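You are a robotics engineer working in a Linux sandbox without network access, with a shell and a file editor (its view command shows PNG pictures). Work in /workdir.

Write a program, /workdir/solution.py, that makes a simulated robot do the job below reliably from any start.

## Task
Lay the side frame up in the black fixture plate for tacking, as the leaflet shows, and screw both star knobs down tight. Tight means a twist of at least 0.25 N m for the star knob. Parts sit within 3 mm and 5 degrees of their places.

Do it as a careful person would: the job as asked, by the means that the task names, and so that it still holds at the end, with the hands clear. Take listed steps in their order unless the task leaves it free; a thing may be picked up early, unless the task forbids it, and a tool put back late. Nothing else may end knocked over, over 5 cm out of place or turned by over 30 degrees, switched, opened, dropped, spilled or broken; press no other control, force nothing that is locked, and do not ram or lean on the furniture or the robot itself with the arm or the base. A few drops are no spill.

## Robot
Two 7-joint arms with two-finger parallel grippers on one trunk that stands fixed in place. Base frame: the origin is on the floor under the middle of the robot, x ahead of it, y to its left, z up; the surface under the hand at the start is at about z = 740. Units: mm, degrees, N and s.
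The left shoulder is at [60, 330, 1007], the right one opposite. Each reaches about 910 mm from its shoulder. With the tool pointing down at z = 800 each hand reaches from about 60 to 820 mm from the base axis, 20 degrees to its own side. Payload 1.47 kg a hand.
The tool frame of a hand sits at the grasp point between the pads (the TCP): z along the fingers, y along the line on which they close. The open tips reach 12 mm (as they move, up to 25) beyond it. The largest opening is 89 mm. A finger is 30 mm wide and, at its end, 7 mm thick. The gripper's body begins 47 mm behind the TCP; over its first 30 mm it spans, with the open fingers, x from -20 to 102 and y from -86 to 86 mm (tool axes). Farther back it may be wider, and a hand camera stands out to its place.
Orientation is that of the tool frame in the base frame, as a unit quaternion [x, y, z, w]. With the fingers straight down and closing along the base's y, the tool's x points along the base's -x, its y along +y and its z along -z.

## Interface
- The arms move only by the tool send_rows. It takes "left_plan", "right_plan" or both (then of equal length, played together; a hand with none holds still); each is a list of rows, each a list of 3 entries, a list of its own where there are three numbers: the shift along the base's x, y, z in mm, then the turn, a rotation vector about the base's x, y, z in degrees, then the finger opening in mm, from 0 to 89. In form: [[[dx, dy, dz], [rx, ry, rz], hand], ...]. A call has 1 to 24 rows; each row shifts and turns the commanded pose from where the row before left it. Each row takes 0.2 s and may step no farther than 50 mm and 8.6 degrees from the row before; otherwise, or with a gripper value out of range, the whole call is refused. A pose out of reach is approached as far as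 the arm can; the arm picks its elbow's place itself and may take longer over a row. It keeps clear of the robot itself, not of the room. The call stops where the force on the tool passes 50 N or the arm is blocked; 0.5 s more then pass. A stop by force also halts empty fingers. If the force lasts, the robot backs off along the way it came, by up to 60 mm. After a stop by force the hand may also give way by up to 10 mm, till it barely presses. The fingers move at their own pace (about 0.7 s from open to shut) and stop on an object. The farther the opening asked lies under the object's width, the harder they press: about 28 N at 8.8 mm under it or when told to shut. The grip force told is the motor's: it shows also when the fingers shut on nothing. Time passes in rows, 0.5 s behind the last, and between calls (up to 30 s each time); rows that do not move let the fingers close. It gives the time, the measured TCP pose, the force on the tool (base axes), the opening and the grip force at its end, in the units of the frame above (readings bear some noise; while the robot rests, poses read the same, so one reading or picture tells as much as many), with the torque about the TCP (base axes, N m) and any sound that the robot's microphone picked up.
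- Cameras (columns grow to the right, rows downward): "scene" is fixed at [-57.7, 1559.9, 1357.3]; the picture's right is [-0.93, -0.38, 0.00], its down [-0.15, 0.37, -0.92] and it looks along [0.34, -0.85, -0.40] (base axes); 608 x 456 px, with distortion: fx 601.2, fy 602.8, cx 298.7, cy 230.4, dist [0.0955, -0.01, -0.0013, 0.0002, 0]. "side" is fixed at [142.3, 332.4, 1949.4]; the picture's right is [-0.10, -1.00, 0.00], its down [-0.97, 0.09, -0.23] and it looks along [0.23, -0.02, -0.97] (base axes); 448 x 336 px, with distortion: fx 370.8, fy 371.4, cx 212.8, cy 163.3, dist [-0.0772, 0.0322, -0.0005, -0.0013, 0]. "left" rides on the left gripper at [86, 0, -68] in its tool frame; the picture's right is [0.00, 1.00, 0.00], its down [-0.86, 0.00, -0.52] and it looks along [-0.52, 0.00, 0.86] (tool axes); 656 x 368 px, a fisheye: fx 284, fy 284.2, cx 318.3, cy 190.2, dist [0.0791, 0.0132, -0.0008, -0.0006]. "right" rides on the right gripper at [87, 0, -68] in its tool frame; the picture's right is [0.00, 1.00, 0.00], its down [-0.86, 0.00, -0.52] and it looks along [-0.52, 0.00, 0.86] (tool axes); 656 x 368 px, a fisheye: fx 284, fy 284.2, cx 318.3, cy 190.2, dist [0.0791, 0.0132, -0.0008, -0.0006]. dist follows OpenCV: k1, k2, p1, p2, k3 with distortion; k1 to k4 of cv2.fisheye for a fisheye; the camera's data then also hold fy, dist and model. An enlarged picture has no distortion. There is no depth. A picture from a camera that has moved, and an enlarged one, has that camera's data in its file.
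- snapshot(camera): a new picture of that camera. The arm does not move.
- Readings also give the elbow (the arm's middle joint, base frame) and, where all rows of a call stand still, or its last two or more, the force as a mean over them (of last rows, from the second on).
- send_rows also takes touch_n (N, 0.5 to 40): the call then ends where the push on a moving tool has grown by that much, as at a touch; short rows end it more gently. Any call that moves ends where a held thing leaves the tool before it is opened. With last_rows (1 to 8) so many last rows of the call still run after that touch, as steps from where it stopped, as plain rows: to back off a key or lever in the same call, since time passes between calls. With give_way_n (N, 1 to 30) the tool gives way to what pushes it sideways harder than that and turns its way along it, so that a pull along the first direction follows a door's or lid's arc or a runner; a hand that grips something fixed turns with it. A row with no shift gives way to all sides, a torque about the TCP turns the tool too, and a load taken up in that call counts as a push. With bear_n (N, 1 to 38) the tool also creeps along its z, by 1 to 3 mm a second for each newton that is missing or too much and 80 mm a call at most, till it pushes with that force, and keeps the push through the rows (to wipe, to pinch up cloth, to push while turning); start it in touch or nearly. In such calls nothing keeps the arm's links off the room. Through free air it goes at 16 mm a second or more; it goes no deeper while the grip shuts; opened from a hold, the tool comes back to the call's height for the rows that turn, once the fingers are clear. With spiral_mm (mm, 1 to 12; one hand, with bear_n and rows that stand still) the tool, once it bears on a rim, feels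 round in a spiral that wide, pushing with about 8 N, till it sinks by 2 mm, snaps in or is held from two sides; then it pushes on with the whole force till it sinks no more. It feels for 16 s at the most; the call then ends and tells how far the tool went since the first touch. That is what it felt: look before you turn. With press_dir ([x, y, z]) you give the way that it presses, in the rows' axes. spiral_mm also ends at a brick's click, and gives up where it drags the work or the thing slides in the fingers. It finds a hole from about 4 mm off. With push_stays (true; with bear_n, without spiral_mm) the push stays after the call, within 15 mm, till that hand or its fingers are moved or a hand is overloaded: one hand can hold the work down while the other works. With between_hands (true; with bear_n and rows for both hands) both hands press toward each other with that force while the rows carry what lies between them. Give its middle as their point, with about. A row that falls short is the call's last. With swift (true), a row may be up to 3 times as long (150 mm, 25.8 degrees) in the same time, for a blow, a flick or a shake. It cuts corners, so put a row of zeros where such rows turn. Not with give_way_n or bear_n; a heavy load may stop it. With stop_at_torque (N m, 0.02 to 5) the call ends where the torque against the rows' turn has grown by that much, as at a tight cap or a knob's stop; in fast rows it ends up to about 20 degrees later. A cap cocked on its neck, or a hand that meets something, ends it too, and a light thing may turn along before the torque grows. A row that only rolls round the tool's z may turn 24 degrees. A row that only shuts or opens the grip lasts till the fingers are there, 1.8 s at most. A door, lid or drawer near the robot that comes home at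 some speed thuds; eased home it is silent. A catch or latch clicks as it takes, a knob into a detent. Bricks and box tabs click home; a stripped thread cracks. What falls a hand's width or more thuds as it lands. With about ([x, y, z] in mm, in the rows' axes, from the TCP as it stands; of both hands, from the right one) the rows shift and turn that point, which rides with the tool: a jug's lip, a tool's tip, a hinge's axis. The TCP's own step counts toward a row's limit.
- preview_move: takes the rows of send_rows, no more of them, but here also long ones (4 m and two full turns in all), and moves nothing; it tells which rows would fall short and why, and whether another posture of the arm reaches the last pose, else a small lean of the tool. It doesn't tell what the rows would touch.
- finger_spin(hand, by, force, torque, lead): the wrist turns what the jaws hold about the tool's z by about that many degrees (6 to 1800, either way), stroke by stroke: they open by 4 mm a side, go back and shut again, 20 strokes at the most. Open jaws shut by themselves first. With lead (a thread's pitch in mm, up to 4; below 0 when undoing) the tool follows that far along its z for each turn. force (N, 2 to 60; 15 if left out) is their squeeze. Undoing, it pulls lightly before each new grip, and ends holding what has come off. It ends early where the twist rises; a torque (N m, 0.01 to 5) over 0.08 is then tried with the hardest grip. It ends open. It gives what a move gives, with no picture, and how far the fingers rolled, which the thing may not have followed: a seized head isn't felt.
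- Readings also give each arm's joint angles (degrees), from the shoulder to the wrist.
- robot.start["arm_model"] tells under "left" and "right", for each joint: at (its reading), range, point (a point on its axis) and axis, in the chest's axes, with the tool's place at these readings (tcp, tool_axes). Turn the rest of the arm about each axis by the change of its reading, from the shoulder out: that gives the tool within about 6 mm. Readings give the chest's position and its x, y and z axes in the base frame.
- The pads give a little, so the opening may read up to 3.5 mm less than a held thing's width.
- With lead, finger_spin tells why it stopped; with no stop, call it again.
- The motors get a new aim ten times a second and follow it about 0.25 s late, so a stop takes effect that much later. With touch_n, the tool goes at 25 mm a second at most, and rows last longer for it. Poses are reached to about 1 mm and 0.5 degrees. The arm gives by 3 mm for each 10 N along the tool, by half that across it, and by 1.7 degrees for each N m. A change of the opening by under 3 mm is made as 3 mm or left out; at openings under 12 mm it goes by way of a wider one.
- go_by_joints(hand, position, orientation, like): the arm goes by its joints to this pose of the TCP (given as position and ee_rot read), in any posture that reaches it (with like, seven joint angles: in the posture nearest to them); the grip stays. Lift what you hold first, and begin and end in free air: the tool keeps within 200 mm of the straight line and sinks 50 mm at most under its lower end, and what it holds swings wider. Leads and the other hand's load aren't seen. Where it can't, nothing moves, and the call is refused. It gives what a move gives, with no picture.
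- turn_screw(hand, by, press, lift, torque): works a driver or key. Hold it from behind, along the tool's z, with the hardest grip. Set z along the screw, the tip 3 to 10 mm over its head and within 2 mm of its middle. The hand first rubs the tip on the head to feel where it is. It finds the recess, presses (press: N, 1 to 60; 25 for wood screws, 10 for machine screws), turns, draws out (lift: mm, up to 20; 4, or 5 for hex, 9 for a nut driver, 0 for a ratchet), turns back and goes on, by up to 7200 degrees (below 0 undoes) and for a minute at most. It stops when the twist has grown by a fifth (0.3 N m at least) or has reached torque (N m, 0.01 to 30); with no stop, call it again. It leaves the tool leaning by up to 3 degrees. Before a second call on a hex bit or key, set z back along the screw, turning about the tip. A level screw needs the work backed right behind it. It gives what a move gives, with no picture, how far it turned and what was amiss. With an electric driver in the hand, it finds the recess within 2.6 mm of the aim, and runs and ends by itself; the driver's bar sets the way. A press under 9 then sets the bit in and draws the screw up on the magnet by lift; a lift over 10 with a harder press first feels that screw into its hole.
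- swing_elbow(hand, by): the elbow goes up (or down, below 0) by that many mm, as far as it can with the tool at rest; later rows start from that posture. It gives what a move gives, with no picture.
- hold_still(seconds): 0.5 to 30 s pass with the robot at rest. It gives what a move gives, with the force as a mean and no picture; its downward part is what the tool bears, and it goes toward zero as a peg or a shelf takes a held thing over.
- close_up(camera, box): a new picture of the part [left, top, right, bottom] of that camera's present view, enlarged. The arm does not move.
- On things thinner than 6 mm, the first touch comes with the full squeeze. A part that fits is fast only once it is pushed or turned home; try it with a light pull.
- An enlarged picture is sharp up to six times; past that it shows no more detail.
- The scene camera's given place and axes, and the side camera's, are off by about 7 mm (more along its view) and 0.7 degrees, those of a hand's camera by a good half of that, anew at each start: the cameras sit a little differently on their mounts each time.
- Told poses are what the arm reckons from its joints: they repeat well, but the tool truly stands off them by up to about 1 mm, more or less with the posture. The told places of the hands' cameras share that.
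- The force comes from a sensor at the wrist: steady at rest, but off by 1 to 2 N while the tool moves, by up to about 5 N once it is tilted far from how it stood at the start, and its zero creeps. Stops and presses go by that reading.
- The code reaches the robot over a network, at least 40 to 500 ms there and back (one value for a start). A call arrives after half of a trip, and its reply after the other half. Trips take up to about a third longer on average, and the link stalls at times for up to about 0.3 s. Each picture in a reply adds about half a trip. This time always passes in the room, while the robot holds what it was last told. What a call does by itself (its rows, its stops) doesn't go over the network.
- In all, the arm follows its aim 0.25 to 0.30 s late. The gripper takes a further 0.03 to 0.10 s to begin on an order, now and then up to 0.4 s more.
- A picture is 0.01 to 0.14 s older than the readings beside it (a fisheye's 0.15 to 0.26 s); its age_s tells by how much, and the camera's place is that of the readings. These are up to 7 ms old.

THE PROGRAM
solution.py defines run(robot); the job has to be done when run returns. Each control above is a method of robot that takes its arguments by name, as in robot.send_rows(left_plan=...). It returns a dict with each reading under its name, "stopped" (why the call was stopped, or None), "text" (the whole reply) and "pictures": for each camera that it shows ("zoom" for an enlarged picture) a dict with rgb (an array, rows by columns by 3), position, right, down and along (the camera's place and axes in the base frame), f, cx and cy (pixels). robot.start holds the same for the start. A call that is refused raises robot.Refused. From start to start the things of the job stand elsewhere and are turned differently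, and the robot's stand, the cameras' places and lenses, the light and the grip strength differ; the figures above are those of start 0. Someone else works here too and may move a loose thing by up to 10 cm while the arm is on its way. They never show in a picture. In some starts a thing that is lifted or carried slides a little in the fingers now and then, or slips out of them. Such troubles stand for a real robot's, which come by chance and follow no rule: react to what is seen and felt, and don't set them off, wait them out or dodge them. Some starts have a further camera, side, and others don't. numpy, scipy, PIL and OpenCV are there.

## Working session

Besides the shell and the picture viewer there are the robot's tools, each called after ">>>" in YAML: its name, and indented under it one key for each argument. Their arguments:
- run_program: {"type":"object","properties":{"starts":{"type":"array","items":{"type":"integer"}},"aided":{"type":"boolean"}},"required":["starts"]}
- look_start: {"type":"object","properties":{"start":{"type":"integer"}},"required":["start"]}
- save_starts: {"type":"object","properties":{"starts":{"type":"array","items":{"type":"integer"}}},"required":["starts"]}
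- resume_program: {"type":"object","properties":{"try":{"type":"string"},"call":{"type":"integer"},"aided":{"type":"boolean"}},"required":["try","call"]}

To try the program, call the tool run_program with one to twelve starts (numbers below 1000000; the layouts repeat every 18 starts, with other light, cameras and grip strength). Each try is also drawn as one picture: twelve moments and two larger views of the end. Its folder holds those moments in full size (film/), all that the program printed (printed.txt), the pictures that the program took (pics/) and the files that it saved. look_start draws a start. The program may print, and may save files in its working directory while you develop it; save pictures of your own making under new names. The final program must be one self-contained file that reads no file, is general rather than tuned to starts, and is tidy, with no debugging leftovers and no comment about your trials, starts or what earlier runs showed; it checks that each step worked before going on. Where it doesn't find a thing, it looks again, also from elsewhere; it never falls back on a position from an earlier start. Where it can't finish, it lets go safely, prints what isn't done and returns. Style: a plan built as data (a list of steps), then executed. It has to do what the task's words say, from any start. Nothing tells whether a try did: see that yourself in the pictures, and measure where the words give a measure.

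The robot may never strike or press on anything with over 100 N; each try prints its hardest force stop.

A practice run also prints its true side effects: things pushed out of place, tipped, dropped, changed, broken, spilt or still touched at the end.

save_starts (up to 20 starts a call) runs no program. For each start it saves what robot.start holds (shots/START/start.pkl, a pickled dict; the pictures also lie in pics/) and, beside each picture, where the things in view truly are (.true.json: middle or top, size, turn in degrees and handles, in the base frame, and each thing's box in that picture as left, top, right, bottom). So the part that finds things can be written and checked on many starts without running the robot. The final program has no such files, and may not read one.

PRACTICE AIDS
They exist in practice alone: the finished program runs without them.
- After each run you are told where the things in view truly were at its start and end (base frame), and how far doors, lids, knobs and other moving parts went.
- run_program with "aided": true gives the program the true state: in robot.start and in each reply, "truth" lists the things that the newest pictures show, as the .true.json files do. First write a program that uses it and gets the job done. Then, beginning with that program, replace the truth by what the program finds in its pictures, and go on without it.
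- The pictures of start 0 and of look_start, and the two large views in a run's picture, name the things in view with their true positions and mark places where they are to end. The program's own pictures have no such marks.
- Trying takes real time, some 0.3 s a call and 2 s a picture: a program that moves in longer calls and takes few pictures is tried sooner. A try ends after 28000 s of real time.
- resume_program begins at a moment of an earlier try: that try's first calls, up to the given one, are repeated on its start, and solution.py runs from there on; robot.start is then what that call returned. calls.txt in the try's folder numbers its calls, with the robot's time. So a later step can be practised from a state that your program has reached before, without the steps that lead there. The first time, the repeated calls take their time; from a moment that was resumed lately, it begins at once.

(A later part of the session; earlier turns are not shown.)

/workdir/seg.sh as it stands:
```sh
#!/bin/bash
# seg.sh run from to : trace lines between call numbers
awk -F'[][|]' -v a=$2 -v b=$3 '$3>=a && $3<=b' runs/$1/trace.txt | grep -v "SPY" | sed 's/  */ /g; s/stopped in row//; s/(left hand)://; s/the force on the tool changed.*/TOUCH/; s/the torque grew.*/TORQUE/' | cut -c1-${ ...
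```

>>> run_program:
  starts: [1,2,3,4,5,7]
  aided: true

```text
start 1: the program ran to its end; ended at 1284 s after 612 calls; force stops 0; side effects: none; picture: runs/017_start1/film.png
truly, at the start (base frame, mm): locating pin middle [613.0, -160.0, 782.0], turned -148.0 degrees; corner gusset middle [286.0, 496.0, 751.0], turned -87.0 degrees; locating pin middle [578.0, 17.0, 782.0], turned -173.0 degrees; corner gusset middle [400.0, 518.0, 751.0], turned -90.0 degrees; locating pin middle [650.0, -12.0, 782.0], turned -23.0 degrees; corner gusset middle [536.0, 499.0, 751.0], turned 110.0 degrees; locating pin middle [300.0, -110.0, 782.0], turned 85.0 degrees; corner gusset middle [296.0, 267.0, 751.0], turned 168.0 degrees; short cross tube middle [295.0, -4.0, 760.0], turned -169.0 degrees; short cross tube middle [387.0, -306.0, 760.0], turned -157.0 degrees; short cross tube middle [407.0, -221.0, 760.0], turned -179.0 degrees; drilled rail middle [393.0, 619.0, 760.0], turned -1.0 degrees; clamp bar middle [407.0, -81.0, 747.0], turned -94.0 degrees; thrust collar middle [205.0, 340.0, 746.0], turned -19.0 degrees; drilled rail middle [396.0, 724.0, 760.0], turned -16.0 degrees; clamp bar middle [471.0, -62.0, 747.0], turned -80.0 degrees
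truly, at the end (base frame, mm): locating pin middle [375.0, 110.0, 789.0], turned -148.0 degrees; corner gusset middle [515.0, 371.0, 824.0], turned 0.0 degrees; locating pin middle [535.0, 111.0, 789.0], turned -165.0 degrees; corner gusset middle [515.0, 131.0, 824.0], turned -90.0 degrees; locating pin middle [535.0, 391.0, 789.0], turned 15.0 degrees; corner gusset middle [395.0, 371.0, 824.0], turned 90.0 degrees; locating pin middle [375.0, 390.0, 789.0], turned 160.0 degrees; corner gusset middle [396.0, 131.0, 824.0], turned -180.0 degrees; short cross tube middle [455.0, 391.0, 793.0], turned 180.0 degrees; short cross tube middle [456.0, 111.0, 793.0], turned 180.0 degrees; short cross tube middle [456.0, 251.0, 793.0], turned -180.0 degrees; drilled rail middle [536.0, 251.0, 793.0], turned -90.0 degrees; clamp bar middle [456.0, 189.0, 820.0], turned 0.0 degrees; thrust collar middle [455.0, 188.0, 833.0], turned -48.0 degrees; drilled rail middle [375.0, 251.0, 793.0], turned -90.0 degrees; clamp bar middle [456.0, 313.0, 820.0], turned 0.0 degrees

start 2: the program ran to its end; ended at 2684 s after 1348 calls; force stops 0; side effects: fx knob1 is still touched; picture: runs/017_start2/film.png
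truly, at the start (base frame, mm): locating pin middle [360.0, 42.0, 782.0], turned 161.0 degrees; corner gusset middle [262.0, 514.0, 751.0], turned -99.0 degrees; locating pin middle [567.0, 41.0, 782.0], turned -155.0 degrees; corner gusset middle [390.0, 492.0, 751.0], turned -71.0 degrees; locating pin middle [413.0, -221.0, 782.0], turned -1.0 degrees; corner gusset middle [576.0, 514.0, 751.0], turned -110.0 degrees; locating pin middle [635.0, -171.0, 782.0], turned -29.0 degrees; corner gusset middle [233.0, 237.0, 751.0], turned -35.0 degrees; short cross tube middle [214.0, 35.0, 760.0], turned 85.0 degrees; short cross tube middle [289.0, -43.0, 760.0], turned 92.0 degrees; short cross tube middle [318.0, -295.0, 760.0], turned 7.0 degrees; drilled rail middle [475.0, 608.0, 760.0], turned 0.0 degrees; clamp bar middle [423.0, -92.0, 747.0], turned -83.0 degrees; thrust collar middle [320.0, 330.0, 746.0], turned -2.0 degrees; drilled rail middle [456.0, 693.0, 760.0], turned -5.0 degrees; clamp bar middle [482.0, -53.0, 747.0], turned -91.0 degrees
truly, at the end (base frame, mm): locating pin middle [535.0, 390.0, 789.0], turned -156.0 degrees; corner gusset middle [515.0, 131.0, 824.0], turned -90.0 degrees; locating pin middle [375.0, 390.0, 789.0], turned -108.0 degrees; corner gusset middle [394.0, 369.0, 824.0], turned 90.0 degrees; locating pin middle [535.0, 111.0, 789.0], turned 15.0 degrees; corner gusset middle [514.0, 371.0, 824.0], turned 0.0 degrees; locating pin middle [375.0, 110.0, 789.0], turned -31.0 degrees; corner gusset middle [396.0, 131.0, 824.0], turned 180.0 degrees; short cross tube middle [455.0, 251.0, 793.0], turned -180.0 degrees; short cross tube middle [454.0, 391.0, 793.0], turned -180.0 degrees; short cross tube middle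 [455.0, 110.0, 793.0], turned 0.0 degrees; drilled rail middle [535.0, 250.0, 793.0], turned -90.0 degrees; clamp bar middle [455.0, 312.0, 820.0], turned 0.0 degrees; thrust collar middle [455.0, 188.0, 833.0], turned -3.0 degrees; drilled rail middle [375.0, 250.0, 793.0], turned -90.0 degrees; clamp bar middle [454.0, 188.0, 820.0], turned 0.0 degrees
rail (-80, 0): the rail slipped out of the fingers
star knob (0, 62): the star knob slipped out of the fingers
star knob (0, 62): the star knob slipped out of the fingers
star knob (0, 62): no star knob can be taken
star knob (0, 62): no star knob can be taken
star knob (0, 62): no star knob can be taken
star knob (0, 62): no star knob can be taken
star knob (0, 62): no star knob can be taken
star knob (0, 62): no star knob can be taken
star knob (0, 62): no star knob can be taken
star knob (0, 62): no star knob can be taken
star knob (0, 62): no star knob can be taken
star knob (0, 62): no star knob can be taken
Stopped: too many tries at the star knob (0, 62). Not done: star knob (0, 62), star knob (0, -62), gusset (80, 140), gusset (80, -140), gusset (-80, 140), gusset (-80, -140)

start 3: the program ran to its end; ended at 778 s after 380 calls; force stops 0; side effects: none; picture: runs/017_start3/film.png
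truly, at the start (base frame, mm): locating pin middle [510.0, -71.0, 782.0], turned 91.0 degrees; corner gusset middle [387.0, 535.0, 751.0], turned -93.0 degrees; locating pin middle [767.0, -118.0, 782.0], turned -139.0 degrees; corner gusset middle [490.0, 491.0, 751.0], turned -86.0 degrees; locating pin middle [703.0, 38.0, 782.0], turned -73.0 degrees; corner gusset middle [619.0, 504.0, 751.0], turned 155.0 degrees; locating pin middle [625.0, -221.0, 782.0], turned 130.0 degrees; corner gusset middle [358.0, 243.0, 751.0], turned -135.0 degrees; short cross tube middle [368.0, -16.0, 760.0], turned 0.0 degrees; short cross tube middle [415.0, -80.0, 760.0], turned 0.0 degrees; short cross tube middle [467.0, -141.0, 760.0], turned 2.0 degrees; drilled rail middle [505.0, 610.0, 760.0], turned 0.0 degrees; clamp bar middle [528.0, 33.0, 747.0], turned 178.0 degrees; thrust collar middle [342.0, 344.0, 746.0], turned -85.0 degrees; drilled rail middle [539.0, 732.0, 760.0], turned 10.0 degrees; clamp bar middle [572.0, -80.0, 747.0], turned -90.0 degrees
truly, at the end (base frame, mm): locating pin middle [635.0, 390.0, 789.0], turned 135.0 degrees; corner gusset middle [616.0, 371.0, 824.0], turned 0.0 degrees; locating pin middle [475.0, 111.0, 789.0], turned -105.0 degrees; corner gusset middle [496.0, 131.0, 824.0], turned -180.0 degrees; locating pin middle [635.0, 110.0, 789.0], turned -76.0 degrees; corner gusset middle [495.0, 371.0, 824.0], turned 90.0 degrees; locating pin middle [475.0, 391.0, 789.0], turned -135.0 degrees; corner gusset middle [616.0, 130.0, 824.0], turned -90.0 degrees; short cross tube middle [556.0, 390.0, 793.0], turned 0.0 degrees; short cross tube middle [556.0, 110.0, 793.0], turned 0.0 degrees; short cross tube middle [555.0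, 250.0, 793.0], turned 0.0 degrees; drilled rail middle [474.0, 251.0, 793.0], turned -90.0 degrees; clamp bar middle [528.0, 33.0, 747.0], turned 178.0 degrees; thrust collar middle [342.0, 344.0, 746.0], turned -85.0 degrees; drilled rail middle [636.0, 250.0, 793.0], turned -90.0 degrees; clamp bar middle [556.0, 312.0, 820.0], turned 0.0 degrees
clamp bar (0, -62): no clamp bar can be taken
clamp bar (0, -62): no clamp bar can be taken
clamp bar (0, -62): no clamp bar can be taken
clamp bar (0, -62): no clamp bar can be taken
clamp bar (0, -62): no clamp bar can be taken
clamp bar (0, -62): no clamp bar can be taken
clamp bar (0, -62): no clamp bar can be taken
clamp bar (0, -62): no clamp bar can be taken
clamp bar (0, -62): no clamp bar can be taken
clamp bar (0, -62): no clamp bar can be taken
clamp bar (0, -62): no clamp bar can be taken
clamp bar (0, -62): no clamp bar can be taken
Stopped: too many tries at the clamp bar (0, -62). Not done: clamp bar (0, -62), collar (0, 62), collar (0, -62), star knob (0, 62), star knob (0, -62), gusset (80, 140), gusset (80, -140), gusset (-80, 140), gusset (-80, -140)

start 4: the program ran to its end; ended at 1135 s after 588 calls; force stops 0; side effects: none; picture: runs/017_start4/film.png
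truly, at the start (base frame, mm): locating pin middle [641.0, -264.0, 782.0], turned -43.0 degrees; corner gusset middle [421.0, 524.0, 751.0], turned -101.0 degrees; locating pin middle [608.0, -214.0, 782.0], turned 115.0 degrees; corner gusset middle [739.0, 506.0, 751.0], turned 175.0 degrees; locating pin middle [551.0, 34.0, 782.0], turned 95.0 degrees; corner gusset middle [606.0, 513.0, 751.0], turned 61.0 degrees; locating pin middle [732.0, 71.0, 782.0], turned 175.0 degrees; corner gusset middle [410.0, 278.0, 751.0], turned -76.0 degrees; short cross tube middle [450.0, -14.0, 760.0], turned 1.0 degrees; short cross tube middle [488.0, -89.0, 760.0], turned 0.0 degrees; short cross tube middle [519.0, -194.0, 760.0], turned -111.0 degrees; drilled rail middle [569.0, 612.0, 760.0], turned -1.0 degrees; clamp bar middle [797.0, -103.0, 747.0], turned -50.0 degrees; thrust collar middle [744.0, 292.0, 746.0], turned -99.0 degrees; drilled rail middle [568.0, 731.0, 760.0], turned 6.0 degrees; clamp bar middle [633.0, -89.0, 747.0], turned -88.0 degrees
truly, at the end (base frame, mm): locating pin middle [525.0, 111.0, 789.0], turned -15.0 degrees; corner gusset middle [665.0, 131.0, 824.0], turned -90.0 degrees; locating pin middle [525.0, 390.0, 789.0], turned 135.0 degrees; corner gusset middle [545.0, 370.0, 824.0], turned 90.0 degrees; locating pin middle [685.0, 390.0, 789.0], turned 127.0 degrees; corner gusset middle [666.0, 371.0, 824.0], turned 0.0 degrees; locating pin middle [685.0, 110.0, 789.0], turned 174.0 degrees; corner gusset middle [545.0, 131.0, 824.0], turned 180.0 degrees; short cross tube middle [606.0, 390.0, 793.0], turned 0.0 degrees; short cross tube middle [606.0, 251.0, 793.0], turned 0.0 degrees; short cross tube middle [606.0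, 111.0, 793.0], turned 0.0 degrees; drilled rail middle [686.0, 251.0, 793.0], turned -90.0 degrees; clamp bar middle [606.0, 189.0, 820.0], turned 0.0 degrees; thrust collar middle [605.0, 312.0, 833.0], turned -100.0 degrees; drilled rail middle [525.0, 251.0, 793.0], turned -90.0 degrees; clamp bar middle [604.0, 311.0, 820.0], turned 1.0 degrees
rail (-80, 0): the rail is no longer where it was

start 5: the program ran to its end; ended at 1285 s after 673 calls; force stops 0; side effects: none; picture: runs/017_start5/film.png
truly, at the start (base frame, mm): locating pin middle [687.0, 105.0, 782.0], turned 22.0 degrees; corner gusset middle [389.0, 351.0, 751.0], turned 10.0 degrees; locating pin middle [383.0, 56.0, 782.0], turned -106.0 degrees; corner gusset middle [508.0, 400.0, 751.0], turned -109.0 degrees; locating pin middle [403.0, -255.0, 782.0], turned -71.0 degrees; corner gusset middle [620.0, 421.0, 751.0], turned -88.0 degrees; locating pin middle [506.0, -146.0, 782.0], turned 171.0 degrees; corner gusset middle [374.0, 136.0, 751.0], turned 169.0 degrees; short cross tube middle [428.0, -383.0, 760.0], turned -119.0 degrees; short cross tube middle [399.0, -97.0, 760.0], turned -4.0 degrees; short cross tube middle [742.0, -332.0, 760.0], turned -177.0 degrees; drilled rail middle [469.0, 508.0, 760.0], turned -2.0 degrees; clamp bar middle [325.0, -245.0, 747.0], turned -93.0 degrees; thrust collar middle [311.0, 301.0, 746.0], turned 113.0 degrees; drilled rail middle [492.0, 600.0, 760.0], turned 178.0 degrees; clamp bar middle [572.0, -219.0, 747.0], turned -90.0 degrees
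truly, at the end (base frame, mm): locating pin middle [475.0, 290.0, 789.0], turned 37.0 degrees; corner gusset middle [615.0, 270.0, 824.0], turned 0.0 degrees; locating pin middle [475.0, 11.0, 789.0], turned 65.0 degrees; corner gusset middle [616.0, 31.0, 824.0], turned -90.0 degrees; locating pin middle [635.0, 11.0, 789.0], turned -45.0 degrees; corner gusset middle [494.0, 31.0, 824.0], turned -179.0 degrees; locating pin middle [635.0, 291.0, 789.0], turned -140.0 degrees; corner gusset middle [494.0, 270.0, 824.0], turned 90.0 degrees; short cross tube middle [554.0, 10.0, 793.0], turned 0.0 degrees; short cross tube middle [555.0, 291.0, 793.0], turned 0.0 degrees; short cross tube middle [556.0, 150.0, 793.0], turned 180.0 degrees; drilled rail middle [636.0, 151.0, 793.0], turned -90.0 degrees; clamp bar middle [556.0, 213.0, 820.0], turned 0.0 degrees; thrust collar middle [555.0, 89.0, 833.0], turned 98.0 degrees; drilled rail middle [474.0, 151.0, 793.0], turned 90.0 degrees; clamp bar middle [556.0, 89.0, 820.0], turned 0.0 degrees
pin (-80, -140): the pin slipped out of the fingers
pin (-80, -140): something near the fallen pin has been moved
rail (-80, 0): the rail slipped out of the fingers

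start 7: the program ran to its end; ended at 1254 s after 616 calls; force stops 0; side effects: none; picture: runs/017_start7/film.png
truly, at the start (base frame, mm): locating pin middle [607.0, -104.0, 782.0], turned -140.0 degrees; corner gusset middle [276.0, 517.0, 751.0], turned 77.0 degrees; locating pin middle [498.0, -71.0, 782.0], turned 20.0 degrees; corner gusset middle [380.0, 529.0, 751.0], turned -91.0 degrees; locating pin middle [230.0, -216.0, 782.0], turned 137.0 degrees; corner gusset middle [557.0, 497.0, 751.0], turned -142.0 degrees; locating pin middle [473.0, -174.0, 782.0], turned -130.0 degrees; corner gusset middle [266.0, 259.0, 751.0], turned 2.0 degrees; short cross tube middle [323.0, -20.0, 760.0], turned 7.0 degrees; short cross tube middle [281.0, -146.0, 760.0], turned 9.0 degrees; short cross tube middle [375.0, -271.0, 760.0], turned 167.0 degrees; drilled rail middle [397.0, 608.0, 760.0], turned 0.0 degrees; clamp bar middle [419.0, -64.0, 747.0], turned -93.0 degrees; thrust collar middle [227.0, 400.0, 746.0], turned 128.0 degrees; drilled rail middle [448.0, 726.0, 760.0], turned -1.0 degrees; clamp bar middle [622.0, 35.0, 747.0], turned -91.0 degrees
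truly, at the end (base frame, mm): locating pin middle [375.0, 110.0, 789.0], turned -139.0 degrees; corner gusset middle [516.0, 370.0, 824.0], turned 0.0 degrees; locating pin middle [535.0, 110.0, 789.0], turned 36.0 degrees; corner gusset middle [516.0, 130.0, 824.0], turned -90.0 degrees; locating pin middle [535.0, 390.0, 789.0], turned -147.0 degrees; corner gusset middle [395.0, 369.0, 824.0], turned 90.0 degrees; locating pin middle [375.0, 390.0, 789.0], turned -71.0 degrees; corner gusset middle [394.0, 129.0, 824.0], turned -180.0 degrees; short cross tube middle [454.0, 250.0, 793.0], turned 1.0 degrees; short cross tube middle [455.0, 110.0, 793.0], turned 0.0 degrees; short cross tube middle [455.0, 390.0, 793.0], turned -180.0 degrees; drilled rail middle [536.0, 250.0, 793.0], turned -90.0 degrees; clamp bar middle [455.0, 311.0, 820.0], turned 0.0 degrees; thrust collar middle [455.0, 188.0, 833.0], turned 69.0 degrees; drilled rail middle [374.0, 249.0, 793.0], turned -90.0 degrees; clamp bar middle [455.0, 187.0, 820.0], turned 0.0 degrees
```

View /workdir/runs/017_start2/film.png

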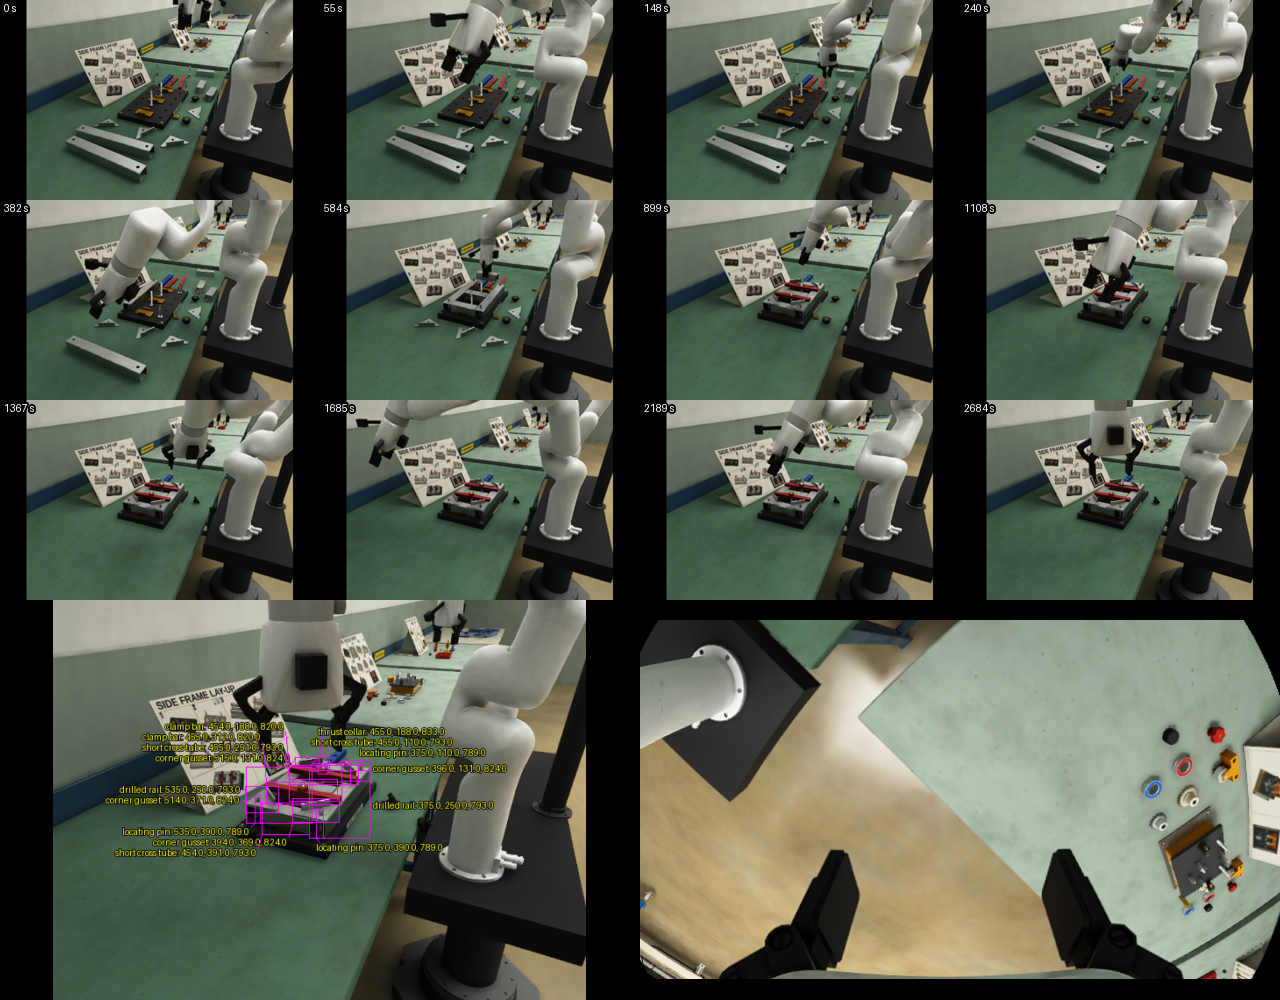

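```bash
cd /workdir && for s in 1 2 3 4 5 7; do echo "== $s"; grep -E "SURVEY|TROUBLE|SHORT|DRIVE|SCREW|STRUCK|ASIDE|SOUND" runs/017_start$s/trace.txt | cut -c1-220 | head -40; done
```

```text
== 1
[71|33] SHORT [462.2 114.8 911.3  -5.3   0. ] 6 't: 71.4\nleft_position: [300.7, 639.1, 1070.5]\nleft_ee_rot: [0.907, -0.421, 0.0, -0.001]\nleft_wrist_force: [-0.1, 0.2, 0.4]\nleft_moment: [-0.02, -0.02, -0.01]\nleft_ope
[72|34] SHORT [462.2 114.8 911.3  -5.3   0. ] 1 't: 72.3\nleft_position: [300.6, 639.1, 1070.4]\nleft_ee_rot: [0.907, -0.421, 0.0, -0.001]\nleft_wrist_force: [-0.1, 0.3, 0.3]\nleft_moment: [-0.03, -0.01, -0.01]\nleft_ope
[73|35] SHORT [462.2 114.8 911.3  -5.3   0. ] 1 't: 73.4\nleft_position: [300.6, 639.2, 1070.4]\nleft_ee_rot: [0.907, -0.421, 0.0, -0.001]\nleft_wrist_force: [-0.1, 0.2, 0.4]\nleft_moment: [-0.02, -0.02, -0.01]\nleft_ope
[73|35] TROUBLE the right hand does not reach
[73|35] DRIVE the right hand does not reach goal [462.2 114.8 911.3  -5.3   0. ] n 29 [  47.87   27.7     0.     88.88    0.     63.42 -126.88]
[74|36] SHORT [474.7 141.3 911.3 -45.3   0. ] 6 't: 74.4\nleft_position: [300.6, 639.2, 1070.4]\nleft_ee_rot: [0.907, -0.421, 0.0, -0.001]\nleft_wrist_force: [0.0, 0.1, 0.3]\nleft_moment: [-0.01, 0.0, 0.0]\nleft_opening:
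[75|37] SHORT [474.7 141.3 911.3 -45.3   0. ] 6 't: 75.4\nleft_position: [300.5, 639.2, 1070.4]\nleft_ee_rot: [0.907, -0.421, 0.0, -0.001]\nleft_wrist_force: [0.0, 0.2, 0.1]\nleft_moment: [-0.03, 0.0, -0.01]\nleft_openin
[76|38] SHORT [474.7 141.3 911.3 -45.3   0. ] 6 't: 76.4\nleft_position: [300.6, 639.2, 1070.4]\nleft_ee_rot: [0.907, -0.421, 0.0, -0.001]\nleft_wrist_force: [-0.1, 0.2, 0.3]\nleft_moment: [-0.02, -0.01, -0.01]\nleft_ope
[76|38] TROUBLE the right hand does not reach
[76|38] DRIVE the right hand does not reach goal [474.7 141.3 911.3 -45.3   0. ] n 5 [ 48.64  33.71   0.    79.46   0.    66.82 -86.1 ]
[128|62] SURVEY [array([454.9, 250.9, 740. ,  -0. ,   0. ]), array([456.8, 250.4, 740. ,  -0. ,   0. ])] [array([ 4.1 , -1.37, -8.15, -0.36, -0.23, -0.57]), array([-0.67,  7.17, -1.77, -0.41,  0.06,  0.39])] {}
[1075|506] SCREW 42 -0.10199999999997544
[1094|517] MOVE star knob left ASIDE 27.3 pick [313.6  76.1 772.1 178.2   0. ] 49.3 put [269.  125.  772.1 180.    0. ] 49.3
[1249|595] SCREW 46 0.9980000000000473
== 2
[109|52] SURVEY [array([453.7, 250.3, 740. ,   0. ,   0. ]), array([456.2, 250.2, 740. ,   0. ,   0. ])] [array([-2.09, -3.2 ,  0.72,  0.13,  0.26, -0.17]), array([  5.24,  -0.5 , -11.78,  -0.37,  -0.19,   0.18])] {}
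[208|88] SHORT [534.1 110.1 849.7 150.    0. ] 13 't: 208.5\nleft_position: [536.1, 107.9, 856.3]\nleft_ee_rot: [0.966, -0.259, 0.006, 0.006]\nleft_wrist_force: [-1.4, -2.4, 10.6]\nleft_moment: [-0.33, 0.19, 0.01]\nleft_
[210|89] SHORT [534.1 110.1 849.7 150.    0. ] 2 't: 209.8\nleft_position: [537.6, 111.0, 855.0]\nleft_ee_rot: [0.966, -0.257, 0.003, 0.002]\nleft_wrist_force: [0.1, -1.0, 18.3]\nleft_moment: [-0.3, 0.17, 0.05]\nleft_ope
[212|91] SHORT [534.1 110.1 837.7 150.    0. ] 2 't: 212.4\nleft_position: [529.6, 112.9, 825.0]\nleft_ee_rot: [0.966, -0.257, -0.009, -0.009]\nleft_wrist_force: [-2.2, -1.2, 3.1]\nleft_moment: [-0.12, 0.21, -0.02]\nleft
[395|176] TROUBLE the rail slipped out of the fingers
[395|176] DRIVE the rail slipped out of the fingers goal [456.5 693.  838.6 174.3   0.3] n 4 [-42.49  21.84   0.   110.56  -0.    47.92 -48.21]
[1035|471] TROUBLE the star knob slipped out of the fingers
[1035|471] DRIVE the star knob slipped out of the fingers goal [453.5 312.6 903.1 -60.    0. ] n 27 [  2.52  -9.66   0.   138.58   0.    51.08 122.54]
[1204|559] MOVE star knob right ASIDE 25.7 pick [263.8 347.9 774.3 -85.8  10. ] 49.3 put [ 274.2  123.6  774.3 -120.    10. ] 49.3
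[1240|573] TROUBLE the star knob slipped out of the fingers
[1240|573] DRIVE the star knob slipped out of the fingers goal [ 273.8  123.   796.  -120.    10. ] n 7 [ 64.87  16.56   0.   130.91  -2.22  22.58   6.84]
[1512|722] TROUBLE no star knob can be taken
[1644|795] TROUBLE no star knob can be taken
[1771|864] TROUBLE no star knob can be taken
[1902|935] TROUBLE no star knob can be taken
[2030|1002] TROUBLE no star knob can be taken
[2164|1073] TROUBLE no star knob can be taken
[2293|1142] TROUBLE no star knob can be taken
[2425|1213] TROUBLE no star knob can be taken
[2549|1278] TROUBLE no star knob can be taken
[2679|1349] TROUBLE no star knob can be taken
[2679|1349] TROUBLE too many tries at the star knob (0, 62)
== 3
[93|44] SURVEY [array([555. , 249.1, 740. ,  -0.2,   0. ]), array([554.7, 248.7, 740. ,   0.1,   0. ])] [array([ 0.14,  0.49,  1.29,  0.67,  0.2 , -0.23]), array([-0.78, -2.05,  6.22, -0.03, -0.23,  0.2 ])] {}
[118|49] MOVE collar left ASIDE 19.6 pick [417.  376.  767.4 180.    0. ] 36 put [668.  500.  767.4 180.    0. ] 36
[754|381] TROUBLE no clamp bar can be taken
[754|381] TROUBLE no clamp bar can be taken
[754|381] TROUBLE no clamp bar can be taken
[754|381] TROUBLE no clamp bar can be taken
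[754|381] TROUBLE no clamp bar can be taken
[754|381] TROUBLE no clamp bar can be taken
[754|381] TROUBLE no clamp bar can be taken
[754|381] TROUBLE no clamp bar can be taken
[754|381] TROUBLE no clamp bar can be taken
[754|381] TROUBLE no clamp bar can be taken
[754|381] TROUBLE no clamp bar can be taken
[754|381] TROUBLE no clamp bar can be taken
[754|381] TROUBLE too many tries at the clamp bar (0, -62)
== 4
[91|49] SURVEY [array([604.9, 250.8, 740. ,  -0.1,   0. ]), array([606.6, 250.1, 740. ,  -0.1,   0. ])] [array([ 2.55, -0.4 , -2.98, -0.33,  0.72,  0.11]), array([ 1.87,  2.87, -3.78,  0.07, -0.35,  0.24])] {}
[331|164] TROUBLE the rail is no longer where it was
[728|370] MOVE clamp bar left ASIDE 27.6 pick [792.4 -97.3 771.4 130.3  40. ] 33 put [521.8 -69.4 771.4 120.   40. ] 33
[983|505] SCREW 41 0.2980000000000018
[1111|574] SCREW 51 -2.40199999999993
== 5
[80|44] SURVEY [array([554.2, 151.3, 740. ,   0.2,   0. ]), array([555.2, 149. , 740. ,  -0.1,   0. ])] [array([-3.47, -0.98, -2.1 ,  0.12, -0.01, -0.25]), array([-1.78,  3.57,  3.86, -0.17, -0.12,  0.28])] {}
[240|120] TROUBLE the pin slipped out of the fingers
[240|120] DRIVE the pin slipped out of the fingers goal [382.5  56.8 901.7 135.    0.1] n 7 [ 40.21  -4.12   0.   132.96   0.14  51.13  -4.9 ]
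[251|129] STRUCK gusset [349.6 120.5 740.   34.2   0. ]
[276|135] STRUCK fallen pin [361.   83.5 740.  131.8   0. ]
[276|135] TROUBLE something near the fallen pin has been moved
[373|178] MOVE fallen pin right ASIDE 46.6 pick [351.6  93.  768.7 134.   55. ] 33 put [ 440.6 -191.2  773.1   60.    41.8] 33
[519|256] TROUBLE the rail slipped out of the fingers
[519|256] DRIVE the rail slipped out of the fingers goal [474.2 150.6 895.5  90.2   0. ] n 22 [ 23.42   1.66   0.   127.46  -0.    50.88 -66.41]
[650|325] SHORT [531.2 149.5 817.3 179.8  11.9] 4 't: 650.4\nleft_position: [299.6, 640.5, 1069.8]\nleft_ee_rot: [0.906, -0.424, 0.003, 0.0]\nleft_wrist_force: [-0.1, -0.3, -0.3]\nleft_moment: [0.06, -0.03, 0.02]\nleft_o
[656|328] SHORT [531.9 149.7 876.2 179.7  12.2] 5 't: 655.9\nleft_position: [299.8, 640.5, 1069.8]\nleft_ee_rot: [0.906, -0.424, 0.003, 0.0]\nleft_wrist_force: [0.1, -0.3, -0.4]\nleft_moment: [0.06, 0.0, 0.02]\nleft_open
[1148|603] SCREW 51 -1.5019999999999527
[1262|660] SCREW 40 -1.90199999999993
== 7
[73|35] SHORT [462.3 113.1 911.3  -5.4   0. ] 6 't: 73.3\nleft_position: [301.2, 639.5, 1068.9]\nleft_ee_rot: [0.906, -0.424, -0.001, 0.0]\nleft_wrist_force: [-0.1, 0.1, -0.2]\nleft_moment: [-0.02, -0.02, -0.01]\nleft_op
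[74|36] SHORT [462.3 113.1 911.3  -5.4   0. ] 2 't: 74.2\nleft_position: [301.2, 639.5, 1068.9]\nleft_ee_rot: [0.906, -0.424, -0.001, 0.0]\nleft_wrist_force: [0.1, -0.1, -0.1]\nleft_moment: [0.01, 0.02, -0.01]\nleft_open
[75|37] SHORT [462.3 113.1 911.3  -5.4   0. ] 2 't: 75.2\nleft_position: [301.3, 639.5, 1068.9]\nleft_ee_rot: [0.906, -0.424, -0.001, 0.0]\nleft_wrist_force: [0.1, 0.0, -0.3]\nleft_moment: [-0.01, 0.01, -0.01]\nleft_open
[75|37] TROUBLE the right hand does not reach
[75|37] DRIVE the right hand does not reach goal [462.3 113.1 911.3  -5.4   0. ] n 29 [  47.75   27.46    0.     89.25   -0.     63.29 -126.86]
[76|38] SHORT [474.8 139.6 911.3 -45.4   0. ] 7 't: 76.1\nleft_position: [301.3, 639.5, 1068.9]\nleft_ee_rot: [0.906, -0.424, -0.001, 0.0]\nleft_wrist_force: [0.0, 0.0, -0.1]\nleft_moment: [0.0, 0.0, -0.01]\nleft_opening
[77|39] SHORT [474.8 139.6 911.3 -45.4   0. ] 7 't: 77.1\nleft_position: [301.2, 639.5, 1068.9]\nleft_ee_rot: [0.906, -0.424, -0.001, 0.0]\nleft_wrist_force: [0.0, 0.0, -0.2]\nleft_moment: [0.0, -0.01, -0.01]\nleft_openi
[78|40] SHORT [474.8 139.6 911.3 -45.4   0. ] 7 't: 78.0\nleft_position: [301.2, 639.5, 1068.9]\nleft_ee_rot: [0.906, -0.424, -0.001, 0.0]\nleft_wrist_force: [0.0, 0.1, -0.2]\nleft_moment: [-0.02, 0.0, -0.01]\nleft_openi
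[78|40] TROUBLE the right hand does not reach
[78|40] DRIVE the right hand does not reach goal [474.8 139.6 911.3 -45.4   0. ] n 6 [ 48.52  33.44   0.    79.89  -0.    66.66 -86.09]
[127|64] SURVEY [array([455. , 249.2, 740. ,  -0.1,   0. ]), array([453.5, 248.3, 740. ,   0. ,   0. ])] [array([ 1.24,  2.46, -1.64,  0.07,  0.44,  0.01]), array([-1.29,  1.57, -1.53,  0.  , -0.19,  0.16])] {}
[1051|514] SCREW 46 0.6979999999999791
[1073|526] MOVE star knob left ASIDE 22.8 pick [287.3 378.8 774.3 -25.3  10. ] 49.3 put [326.6 525.  774.3  -0.   10. ] 49.3
[1221|601] SCREW 42 1.4980000000000473
```

```bash
cd /workdir && ./seg.sh 017_start2 455 500 230; echo; ./seg.sh 017_start2 555 590 230
```

```text
[1000|455] . r [472.2 176.3 939.5 -40.2 20. ] J [ 42 41 3 65 19 77 -100] F [0.1, -0.2, 0.1] M 0.02 gap 88.4 
[1000|456] VIEW 71
[1000|456] FIT sight COLLAR view 71 d [ 0.34 0.22 0. 0. 0. -0. ] sup [0.94 1. ]
[1000|456] STEP star knob (0, 62)
[1007|457] . r [ 401.5 -587.4 1052.3 -117.2 2.7] J [ 0 -12 -34 113 -4 77 -96] F [0.1, -0.8, 0.3] M 0.02 gap 88.4 
[1008|458] . r [ 299.6 -639.9 1070. -130.2 0.1] J [ -8 -22 -36 117 -13 81 -90] F [0.3, -0.6, 0.1] M 0.01 gap 88.4 
[1014|459] . l [ 244.8 117.5 873.8 -174.8 30.9] J [ 32 -50 44 174 5 36 69] F [0.2, -0.3, -0.2] M 0.01 gap 88.4 
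[1016|460] . l [ 244.2 117.4 873.9 -175. 30.9] J [ 64 -39 3 172 -41 44 100] F [0.2, -0.5, 0.1] M 0.04 gap 88.4 
[1017|461] . l [ 244.1 117.4 874. -175. 30.9] J [ 64 -39 3 172 -41 44 100] F [0.1, -0.7, 0.0] M 0.05 gap 88.4 
[1017|462] VIEW 72
[1017|462] FIT refit KNOB view 72 d [-2.72 0.59 0. 0. 0. 1.09] sup [0.79 0.6 ]
[1017|462] MOVE star knob left direct 0.8 pick [281. 121.6 772.1 126.2 0. ] 49.3 put [453.7 312.3 881.1 -60. 0. ] 49.3
[1021|463] . l [281.2 121.9 840.1 126.4 0.1] J [ 82 -26 -42 159 -25 43 9] F [-0.2, -0.6, 0.2] M -0.01 gap 88.4 
[1021|464] VIEW 73
[1021|464] FIT refit KNOB view 73 d [ 0.6 0.45 0. 0. 0. -5.11] sup [0.6 0.6]
[1023|465] . l [281.6 122.1 840. 121. 0.1] J [ 83 -26 -43 159 -26 44 4] F [0.2, -0.4, 0.0] M 0.0 gap 88.4 
[1025|466] . l [281.7 122. 839.7 121.1 0.1] J [ 83 -26 -43 159 -26 44 4] F [0.3, -0.4, 0.1] M 0.0 gap 49.6 
[1029|467] . l [281.8 121.8 771.2 121. 0.3] J [ 90 -8 -51 163 -17 23 -4] F [-0.2, 0.0, 0.2] M 0.0 gap 49.6 
[1030|468] . l [281.8 122. 772. 121.1 0.3] J [ 90 -9 -50 163 -17 24 -4] F [-0.1, -0.3, 0.1] M -0.01 gap 49.6 
[1031|469] . l [281.8 121.9 772.1 121.1 0.3] J [ 90 -9 -51 163 -17 24 -4] F [-0.2, -0.4, 0.4] M -0.01 gap 38.4 
[1033|470] . l [282.2 122.1 811.4 121. 0.3] J [ 85 -20 -47 161 -26 36 3] F [0.2, -0.4, -0.4] M -0.02 gap 38.4 
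[1035|471] TROUBLE the star knob slipped out of the fingers
[1035|471] . l [257.4 201.1 833.5 164.4 0.2] J [ 60 -42 -34 172 -29 49 38] F [0.0, -0.4, 0.5] M 0.0 gap 26.4  7  the held thing left the tool; the commanded pose is now the 
[1035|471] DRIVE the star knob slipped out of the fingers goal [453.5 312.6 903.1 -60. 0. ] n 27 [ 2.52 -9.66 0. 138.58 0. 51.08 122.54]
[1039|472] . l [272.4 236.2 968.2 66.9 31.1] J [ 70 -83 -56 154 -28 84 -64] F [0.1, -0.2, 0.1] M -0.01 gap 26.4 
[1042|473] . l [272.3 236.5 968.1 67.1 31. ] J [ -3 -42 -1 154 27 84 -124] F [0.3, -0.8, 0.3] M -0.05 gap 26.4 
[1043|474] . l [272.2 236.6 968.4 67.2 31. ] J [ -3 -42 -1 154 27 83 -124] F [0.1, -0.8, 0.4] M -0.04 gap 26.4 
[1044|475] . l [272.5 235.7 968.3 67.2 31. ] J [ -3 -42 -1 154 27 83 -124] F [0.1, -0.8, 0.3] M -0.04 gap 88.7 
[1044|476] VIEW 74
[1044|476] FIND star knob 740.0 [] []
[1044|476] FIND star knob 765.0 [] []
[1044|476] FIND star knob 813.0 [] []
[1047|477] . l [209.6 303.2 967.2 55. 31. ] J [ -6 -49 -11 156 12 95 -138] F [0.2, -0.4, 0.4] M -0.03 gap 88.7 
[1047|478] VIEW 75
[1047|478] FIND star knob 740.0 [] []
[1047|478] FIND star knob 765.0 [] []
[1047|478] FIND star knob 813.0 [] []
[1050|479] . l [300.9 149.6 966.9 98.5 31.1] J [ -3 -52 18 161 49 67 -91] F [0.1, -0.3, 0.2] M -0.01 gap 88.7 
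[1051|480] . l [301.1 149.7 966.8 98.5 31.1] J [ 21 -49 -1 163 33 55 -78] F [0.1, -0.8, 0.2] M -0.01 gap 88.7 
[1052|481] . l [301.1 149.7 967. 98.5 31.1] J [ 20 -50 -1 163 33 55 -78] F [0.1, -0.9, 0.2] M 0.0 gap 88.7 
[1052|482] VIEW 76
[1052|482] FIND star knob 740.0 [] []
[1052|482] FIND star knob 765.0 [] [0.0]
[1052|482] FIND star knob 813.0 [] [0.08]
[1057|483] . l [ 535.1 349.3 1037.6 -177.8 31. ] J [-21 -22 17 138 13 32 -10] F [0.0, -0.4, -0.1] M 0.03 gap 88.7 
[1058|484] . l [ 535.3 349. 1037.3 -177.9 30.9] J [ -2 -21 0 138 0 32 0] F [0.1, -0.4, 0.0] M 0.03 gap 88.7 
[1060|485] . l [ 535.3 349. 1037.7 -177.8 31. ] J [ -2 -21 0 138 0 32 0] F [0.0, -0.5, 0.1] M 0.04 gap 88.7 
[1060|486] VIEW 77
[1060|486] FIND star knob 740.0 [] [0.13]
[1060|486] FIND star knob 765.0 [] [0.15]
[1060|486] FIND star knob 813.0 [] [0.21, 0.18, 0.15, 0.08, 0.06, 0.06]
[1064|487] . l [ 261.1 288.3 1037.7 77.9 31.2] J [ 27 -60 -32 148 4 88 -92] F [0.1, -0.6, 0.4] M -0.02 gap 88.7 
[1066|488] . l [ 261.1 288. 1037.7 77.9 31.2] J [ -24 -48 2 146 27 100 -125] F [0.1, -0.6, 0.5] M -0.01 gap 88.7 
[1068|489] . l [ 261. 288.2 1037.8 78. 31.2] J [ -24 -48 2 146 27 100 -125] F [0.1, -0.6, 0.6] M -0.02 gap 88.7 
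[1068|490] VIEW 78
[1068|490] FIND star knob 740.0 [] [0.13]
[1068|490] FIND star knob 765.0 [] [0.15, 0.0]
[1068|490] FIND star knob 813.0 [] [0.21, 0.18, 0.15, 0.06, 0.06]
[1073|491] . l [ 214.9 575.9 1037.4 171.1 30.9] J [-63 -44 -14 147 22 73 -88] F [0.0, -0.5, 0.1] M 0.02 gap 88.7 
[1073|492] VIEW 79
[1073|492] FIND star knob 740.0 [] [0.13]
[1073|492] FIND star knob 765.0 [] [0.0]
[1073|492] FIND star knob 813.0 [] [0.18, 0.15, 0.06, 0.06, 0.0]
[1076|493] . l [ 420.3 531.4 1037.6 -150.5 30.8] J [-65 -41 31 147 34 42 -25] F [-0.1, -0.2, -0.2] M 0.0 gap 88.7 
[1078|494] . l [ 420.2 531. 1037.4 -150.4 30.7] J [-29 -35 0 148 -1 36 1] F [0.1, -0.5, 0.4] M 0.01 gap 88.7 
[1079|495] . l [ 420.1 531.2 1037.5 -150.5 30.8] J [-29 -35 0 148 -1 36 1] F [0.0, -0.3, 0.3] M 0.0 gap 88.7 
[1079|496] VIEW 80
[1079|496] FIND star knob 740.0 [] []
[1079|496] FIND star knob 765.0 [] [0.0]
[1079|496] FIND star knob 813.0 [] [0.08, 0.06, 0.02, 0.0]
[1083|497] . l [ 287.3 835.9 1037.2 -114.3 30.7] J [-47 -6 -18 124 -3 31 2] F [0.3, -0.4, 0.3] M 0.01 gap 88.7 
[1085|498] . l [ 287.6 835.5 1036.9 -114.3 30.9] J [-67 -6 1 124 1 31 -1] F [0.1, -0.4, 0.1] M -0.01 gap 88.7 
[1086|499] . l [ 287.3 835.7 1037. -114.3 30.8] J [-67 -6 1 124 0 31 0] F [-0.2, -0.1, 0.2] M -0.02 gap 88.7 
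[1086|500] VIEW 81
[1086|500] FIND star knob 740.0 [] []
[1086|500] FIND star knob 765.0 [] []
[1086|500] FIND star knob 813.0 [] [0.02]

[1200|555] . l [267.3 311.5 872.9 -87.6 31.4] J [-30 -72 68 164 32 73 85] F [0.0, -0.7, 0.4] M -0.02 gap 88.7 
[1201|556] . l [267.8 311.7 873.2 -87.6 30.6] J [-30 -71 67 164 32 73 85] F [-0.2, -0.3, 0.4] M -0.03 gap 88.7 
[1203|557] . l [268.3 312.1 872.3 -87.4 30.7] J [ 31 -34 0 165 -27 70 137] F [0.0, -0.4, 0.6] M -0.01 gap 88.7 
[1204|558] . l [268.2 311.9 872.7 -87.6 30.7] J [ 31 -34 0 165 -27 70 137] F [0.0, -0.3, 0.5] M -0.01 gap 88.7 
[1204|559] VIEW 97
[1204|559] FIT refit KNOB view 97 d [-2.38 0.35 0. 0. 0. 1.89] sup [0.81 0.6 ]
[1204|559] MOVE star knob right ASIDE 25.7 pick [263.8 347.9 774.3 -85.8 10. ] 49.3 put [ 274.2 123.6 774.3 -120. 10. ] 49.3
[1212|560] . l [ 299.1 639.8 1069.6 129.9 0.3] J [ 41 -56 -57 113 -45 102 -61] F [0.0, -0.7, 0.0] M -0.01 gap 88.7 
[1213|561] . l [ 300.8 639.9 1070.1 129.9 0.3] J [ 41 -56 -56 113 -45 101 -61] F [-0.1, -0.3, 0.0] M -0.01 gap 88.7 
[1220|562] . r [530.8 66.7 895.1 -97.6 7.3] J [ 44 28 -7 93 10 55 -50] F [0.2, -0.2, 0.0] M 0.04 gap 88.4 
[1224|563] . r [263.5 348.9 829.8 -85.9 10. ] J [ 74 49 -2 70 6 52 -25] F [0.2, -0.4, 0.2] M 0.05 gap 88.4 
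[1224|564] VIEW 98
[1224|564] FIT refit KNOB view 98 d [ 2.19 -1.39 0. 0. 0. -3.47] sup [0.72 0.6 ]
[1226|565] . r [265.9 348.3 829.4 -89.1 10. ] J [ 74 49 -2 70 6 52 -22] F [0.5, -0.2, 0.0] M 0.05 gap 88.4 
[1227|566] . r [265.9 347.9 829.2 -89.1 10. ] J [ 74 49 -2 70 6 52 -22] F [0.3, -0.2, 0.0] M 0.04 gap 49.6 
[1231|567] . r [266.4 347.4 774.2 -89.1 10. ] J [ 74 54 -2 71 6 46 -22] F [0.5, 0.0, 0.5] M 0.05 gap 49.6 
[1232|568] . r [266.2 347.4 774.4 -89.6 10. ] J [ 74 54 -2 71 6 46 -22] F [0.1, -0.3, 0.1] M 0.04 gap 49.6 
[1233|569] . r [265.8 348.4 774.6 -89.6 10. ] J [ 74 54 -2 71 6 46 -22] F [0.3, -0.5, 0.3] M 0.04 gap 49.6 
[1234|570] . r [266. 348.2 774.4 -89.1 10. ] J [ 74 54 -2 71 6 46 -22] F [-0.1, -0.4, 0.0] M 0.04 gap 49.6 
[1235|571] . r [266.4 347.2 774. -89.1 10. ] J [ 73 54 -2 71 6 46 -22] F [0.3, -0.2, 0.3] M 0.04 gap 37.6 
[1237|572] . r [266.2 347.8 813.2 -89.1 10. ] J [ 73 50 -2 70 6 50 -22] F [0.1, -0.1, -0.3] M 0.04 gap 37.6 
[1240|573] TROUBLE the star knob slipped out of the fingers
[1240|573] . r [ 273.6 122.7 795.9 -119.9 10.1] J [ 78 17 -13 131 6 23 1] F [0.3, -0.2, 0.0] M 0.04 gap 26.4  8 (right hand): the held thing left the tool; the commanded pose is now the
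[1240|573] DRIVE the star knob slipped out of the fingers goal [ 273.8 123. 796. -120. 10. ] n 7 [ 64.87 16.56 0. 130.91 -2.22 22.58 6.84]
[1242|574] . r [ 257.2 87.3 967.4 -115.5 30.9] J [ 76 -19 -12 148 -11 19 9] F [0.4, -0.3, 0.1] M 0.08 gap 26.4 
[1243|575] . r [ 257.2 87.6 967.3 -115.5 30.9] J [ 76 -19 -12 148 -11 19 9] F [0.4, -0.6, 0.3] M 0.09 gap 88.7 
[1243|576] VIEW 99
[1243|576] FIND star knob 740.0 [] []
[1243|576] FIND star knob 765.0 [] [-0.29]
[1243|576] FIND star knob 813.0 [] [0.11, 0.11, 0.09, 0.06, 0.04, 0.03]
[1246|577] . r [ 192.7 155.9 967.5 -105.2 31.2] J [ 85 -10 -10 141 -4 18 3] F [0.3, -0.6, 0.3] M 0.1 gap 88.7 
[1246|578] VIEW 100
[1246|578] FIND star knob 740.0 [] []
[1246|578] FIND star knob 765.0 [] [0.28, 0.28, 0.0]
[1246|578] FIND star knob 813.0 [] [0.11, 0.11, 0.09, 0.06, 0.04]
[1249|579] . r [ 301.6 0.6 967.8 -125.8 30.6] J [ 67 -31 -14 157 -16 23 12] F [0.3, -0.3, 0.6] M 0.07 gap 88.7 
[1249|580] VIEW 101
[1249|580] FIND star knob 740.0 [] []
[1249|580] FIND star knob 765.0 [] [0.28, 0.28, 0.27]
[1249|580] FIND star knob 813.0 [] [0.0]
[1252|581] . r [ 545.4 123.9 1036.5 -136.8 30.9] J [ 66 17 -26 98 12 36 -8] F [0.5, -0.4, 0.4] M 0.07 gap 88.7 
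[1254|582] . r [ 545.4 124.2 1036.6 -136.9 30.7] J [43 15 0 98 0 36 0] F [0.3, -0.3, 0.3] M 0.06 gap 88.7 
[1255|583] . r [ 545.5 123.6 1036.8 -136.9 30.7] J [43 15 0 98 0 36 0] F [0.3, -0.3, 0.1] M 0.06 gap 88.7 
[1255|584] VIEW 102
[1255|584] FIND star knob 740.0 [] [0.2, 0.17, 0.0]
[1255|584] FIND star knob 765.0 [] [0.32, 0.19, 0.1, 0.01, 0.0, 0.0]
[1255|584] FIND star knob 813.0 [] [0.12, 0.11, 0.1, 0.08, 0.05]
[1259|585] . r [ 241.2 214.1 1037.1 -108.5 31.2] J [ 56 -2 16 120 0 31 0] F [0.3, -0.5, 0.1] M 0.07 gap 88.7 
[1260|586] . r [ 241.7 214.2 1037.2 -108.4 31.3] J [ 56 -2 16 120 1 31 0] F [0.4, -0.4, 0.2] M 0.08 gap 88.7 
[1261|587] . r [ 241.7 214.2 1037.2 -108.4 31.3] J [ 56 -2 16 120 1 31 0] F [0.5, -0.4, 0.0] M 0.08 gap 88.7 
[1261|588] VIEW 103
[1261|588] FIND star knob 740.0 [] [0.2, 0.17, 0.0]
[1261|588] FIND star knob 765.0 [] [0.32]
[1261|588] FIND star knob 813.0 [] [0.1, 0.05, 0.0, 0.0]
[1266|589] . r [ 216.2 -78.8 1037.4 -166.8 31.1] J [ 48 -58 22 155 -5 60 52] F [0.6, -0.2, 0.2] M 0.04 gap 88.7 
[1267|590] . r [ 216.6 -78.6 1037.7 -166.6 30.7] J [ 75 -53 2 154 -28 66 71] F [0.5, -0.5, 0.2] M 0.06 gap 88.7 
```

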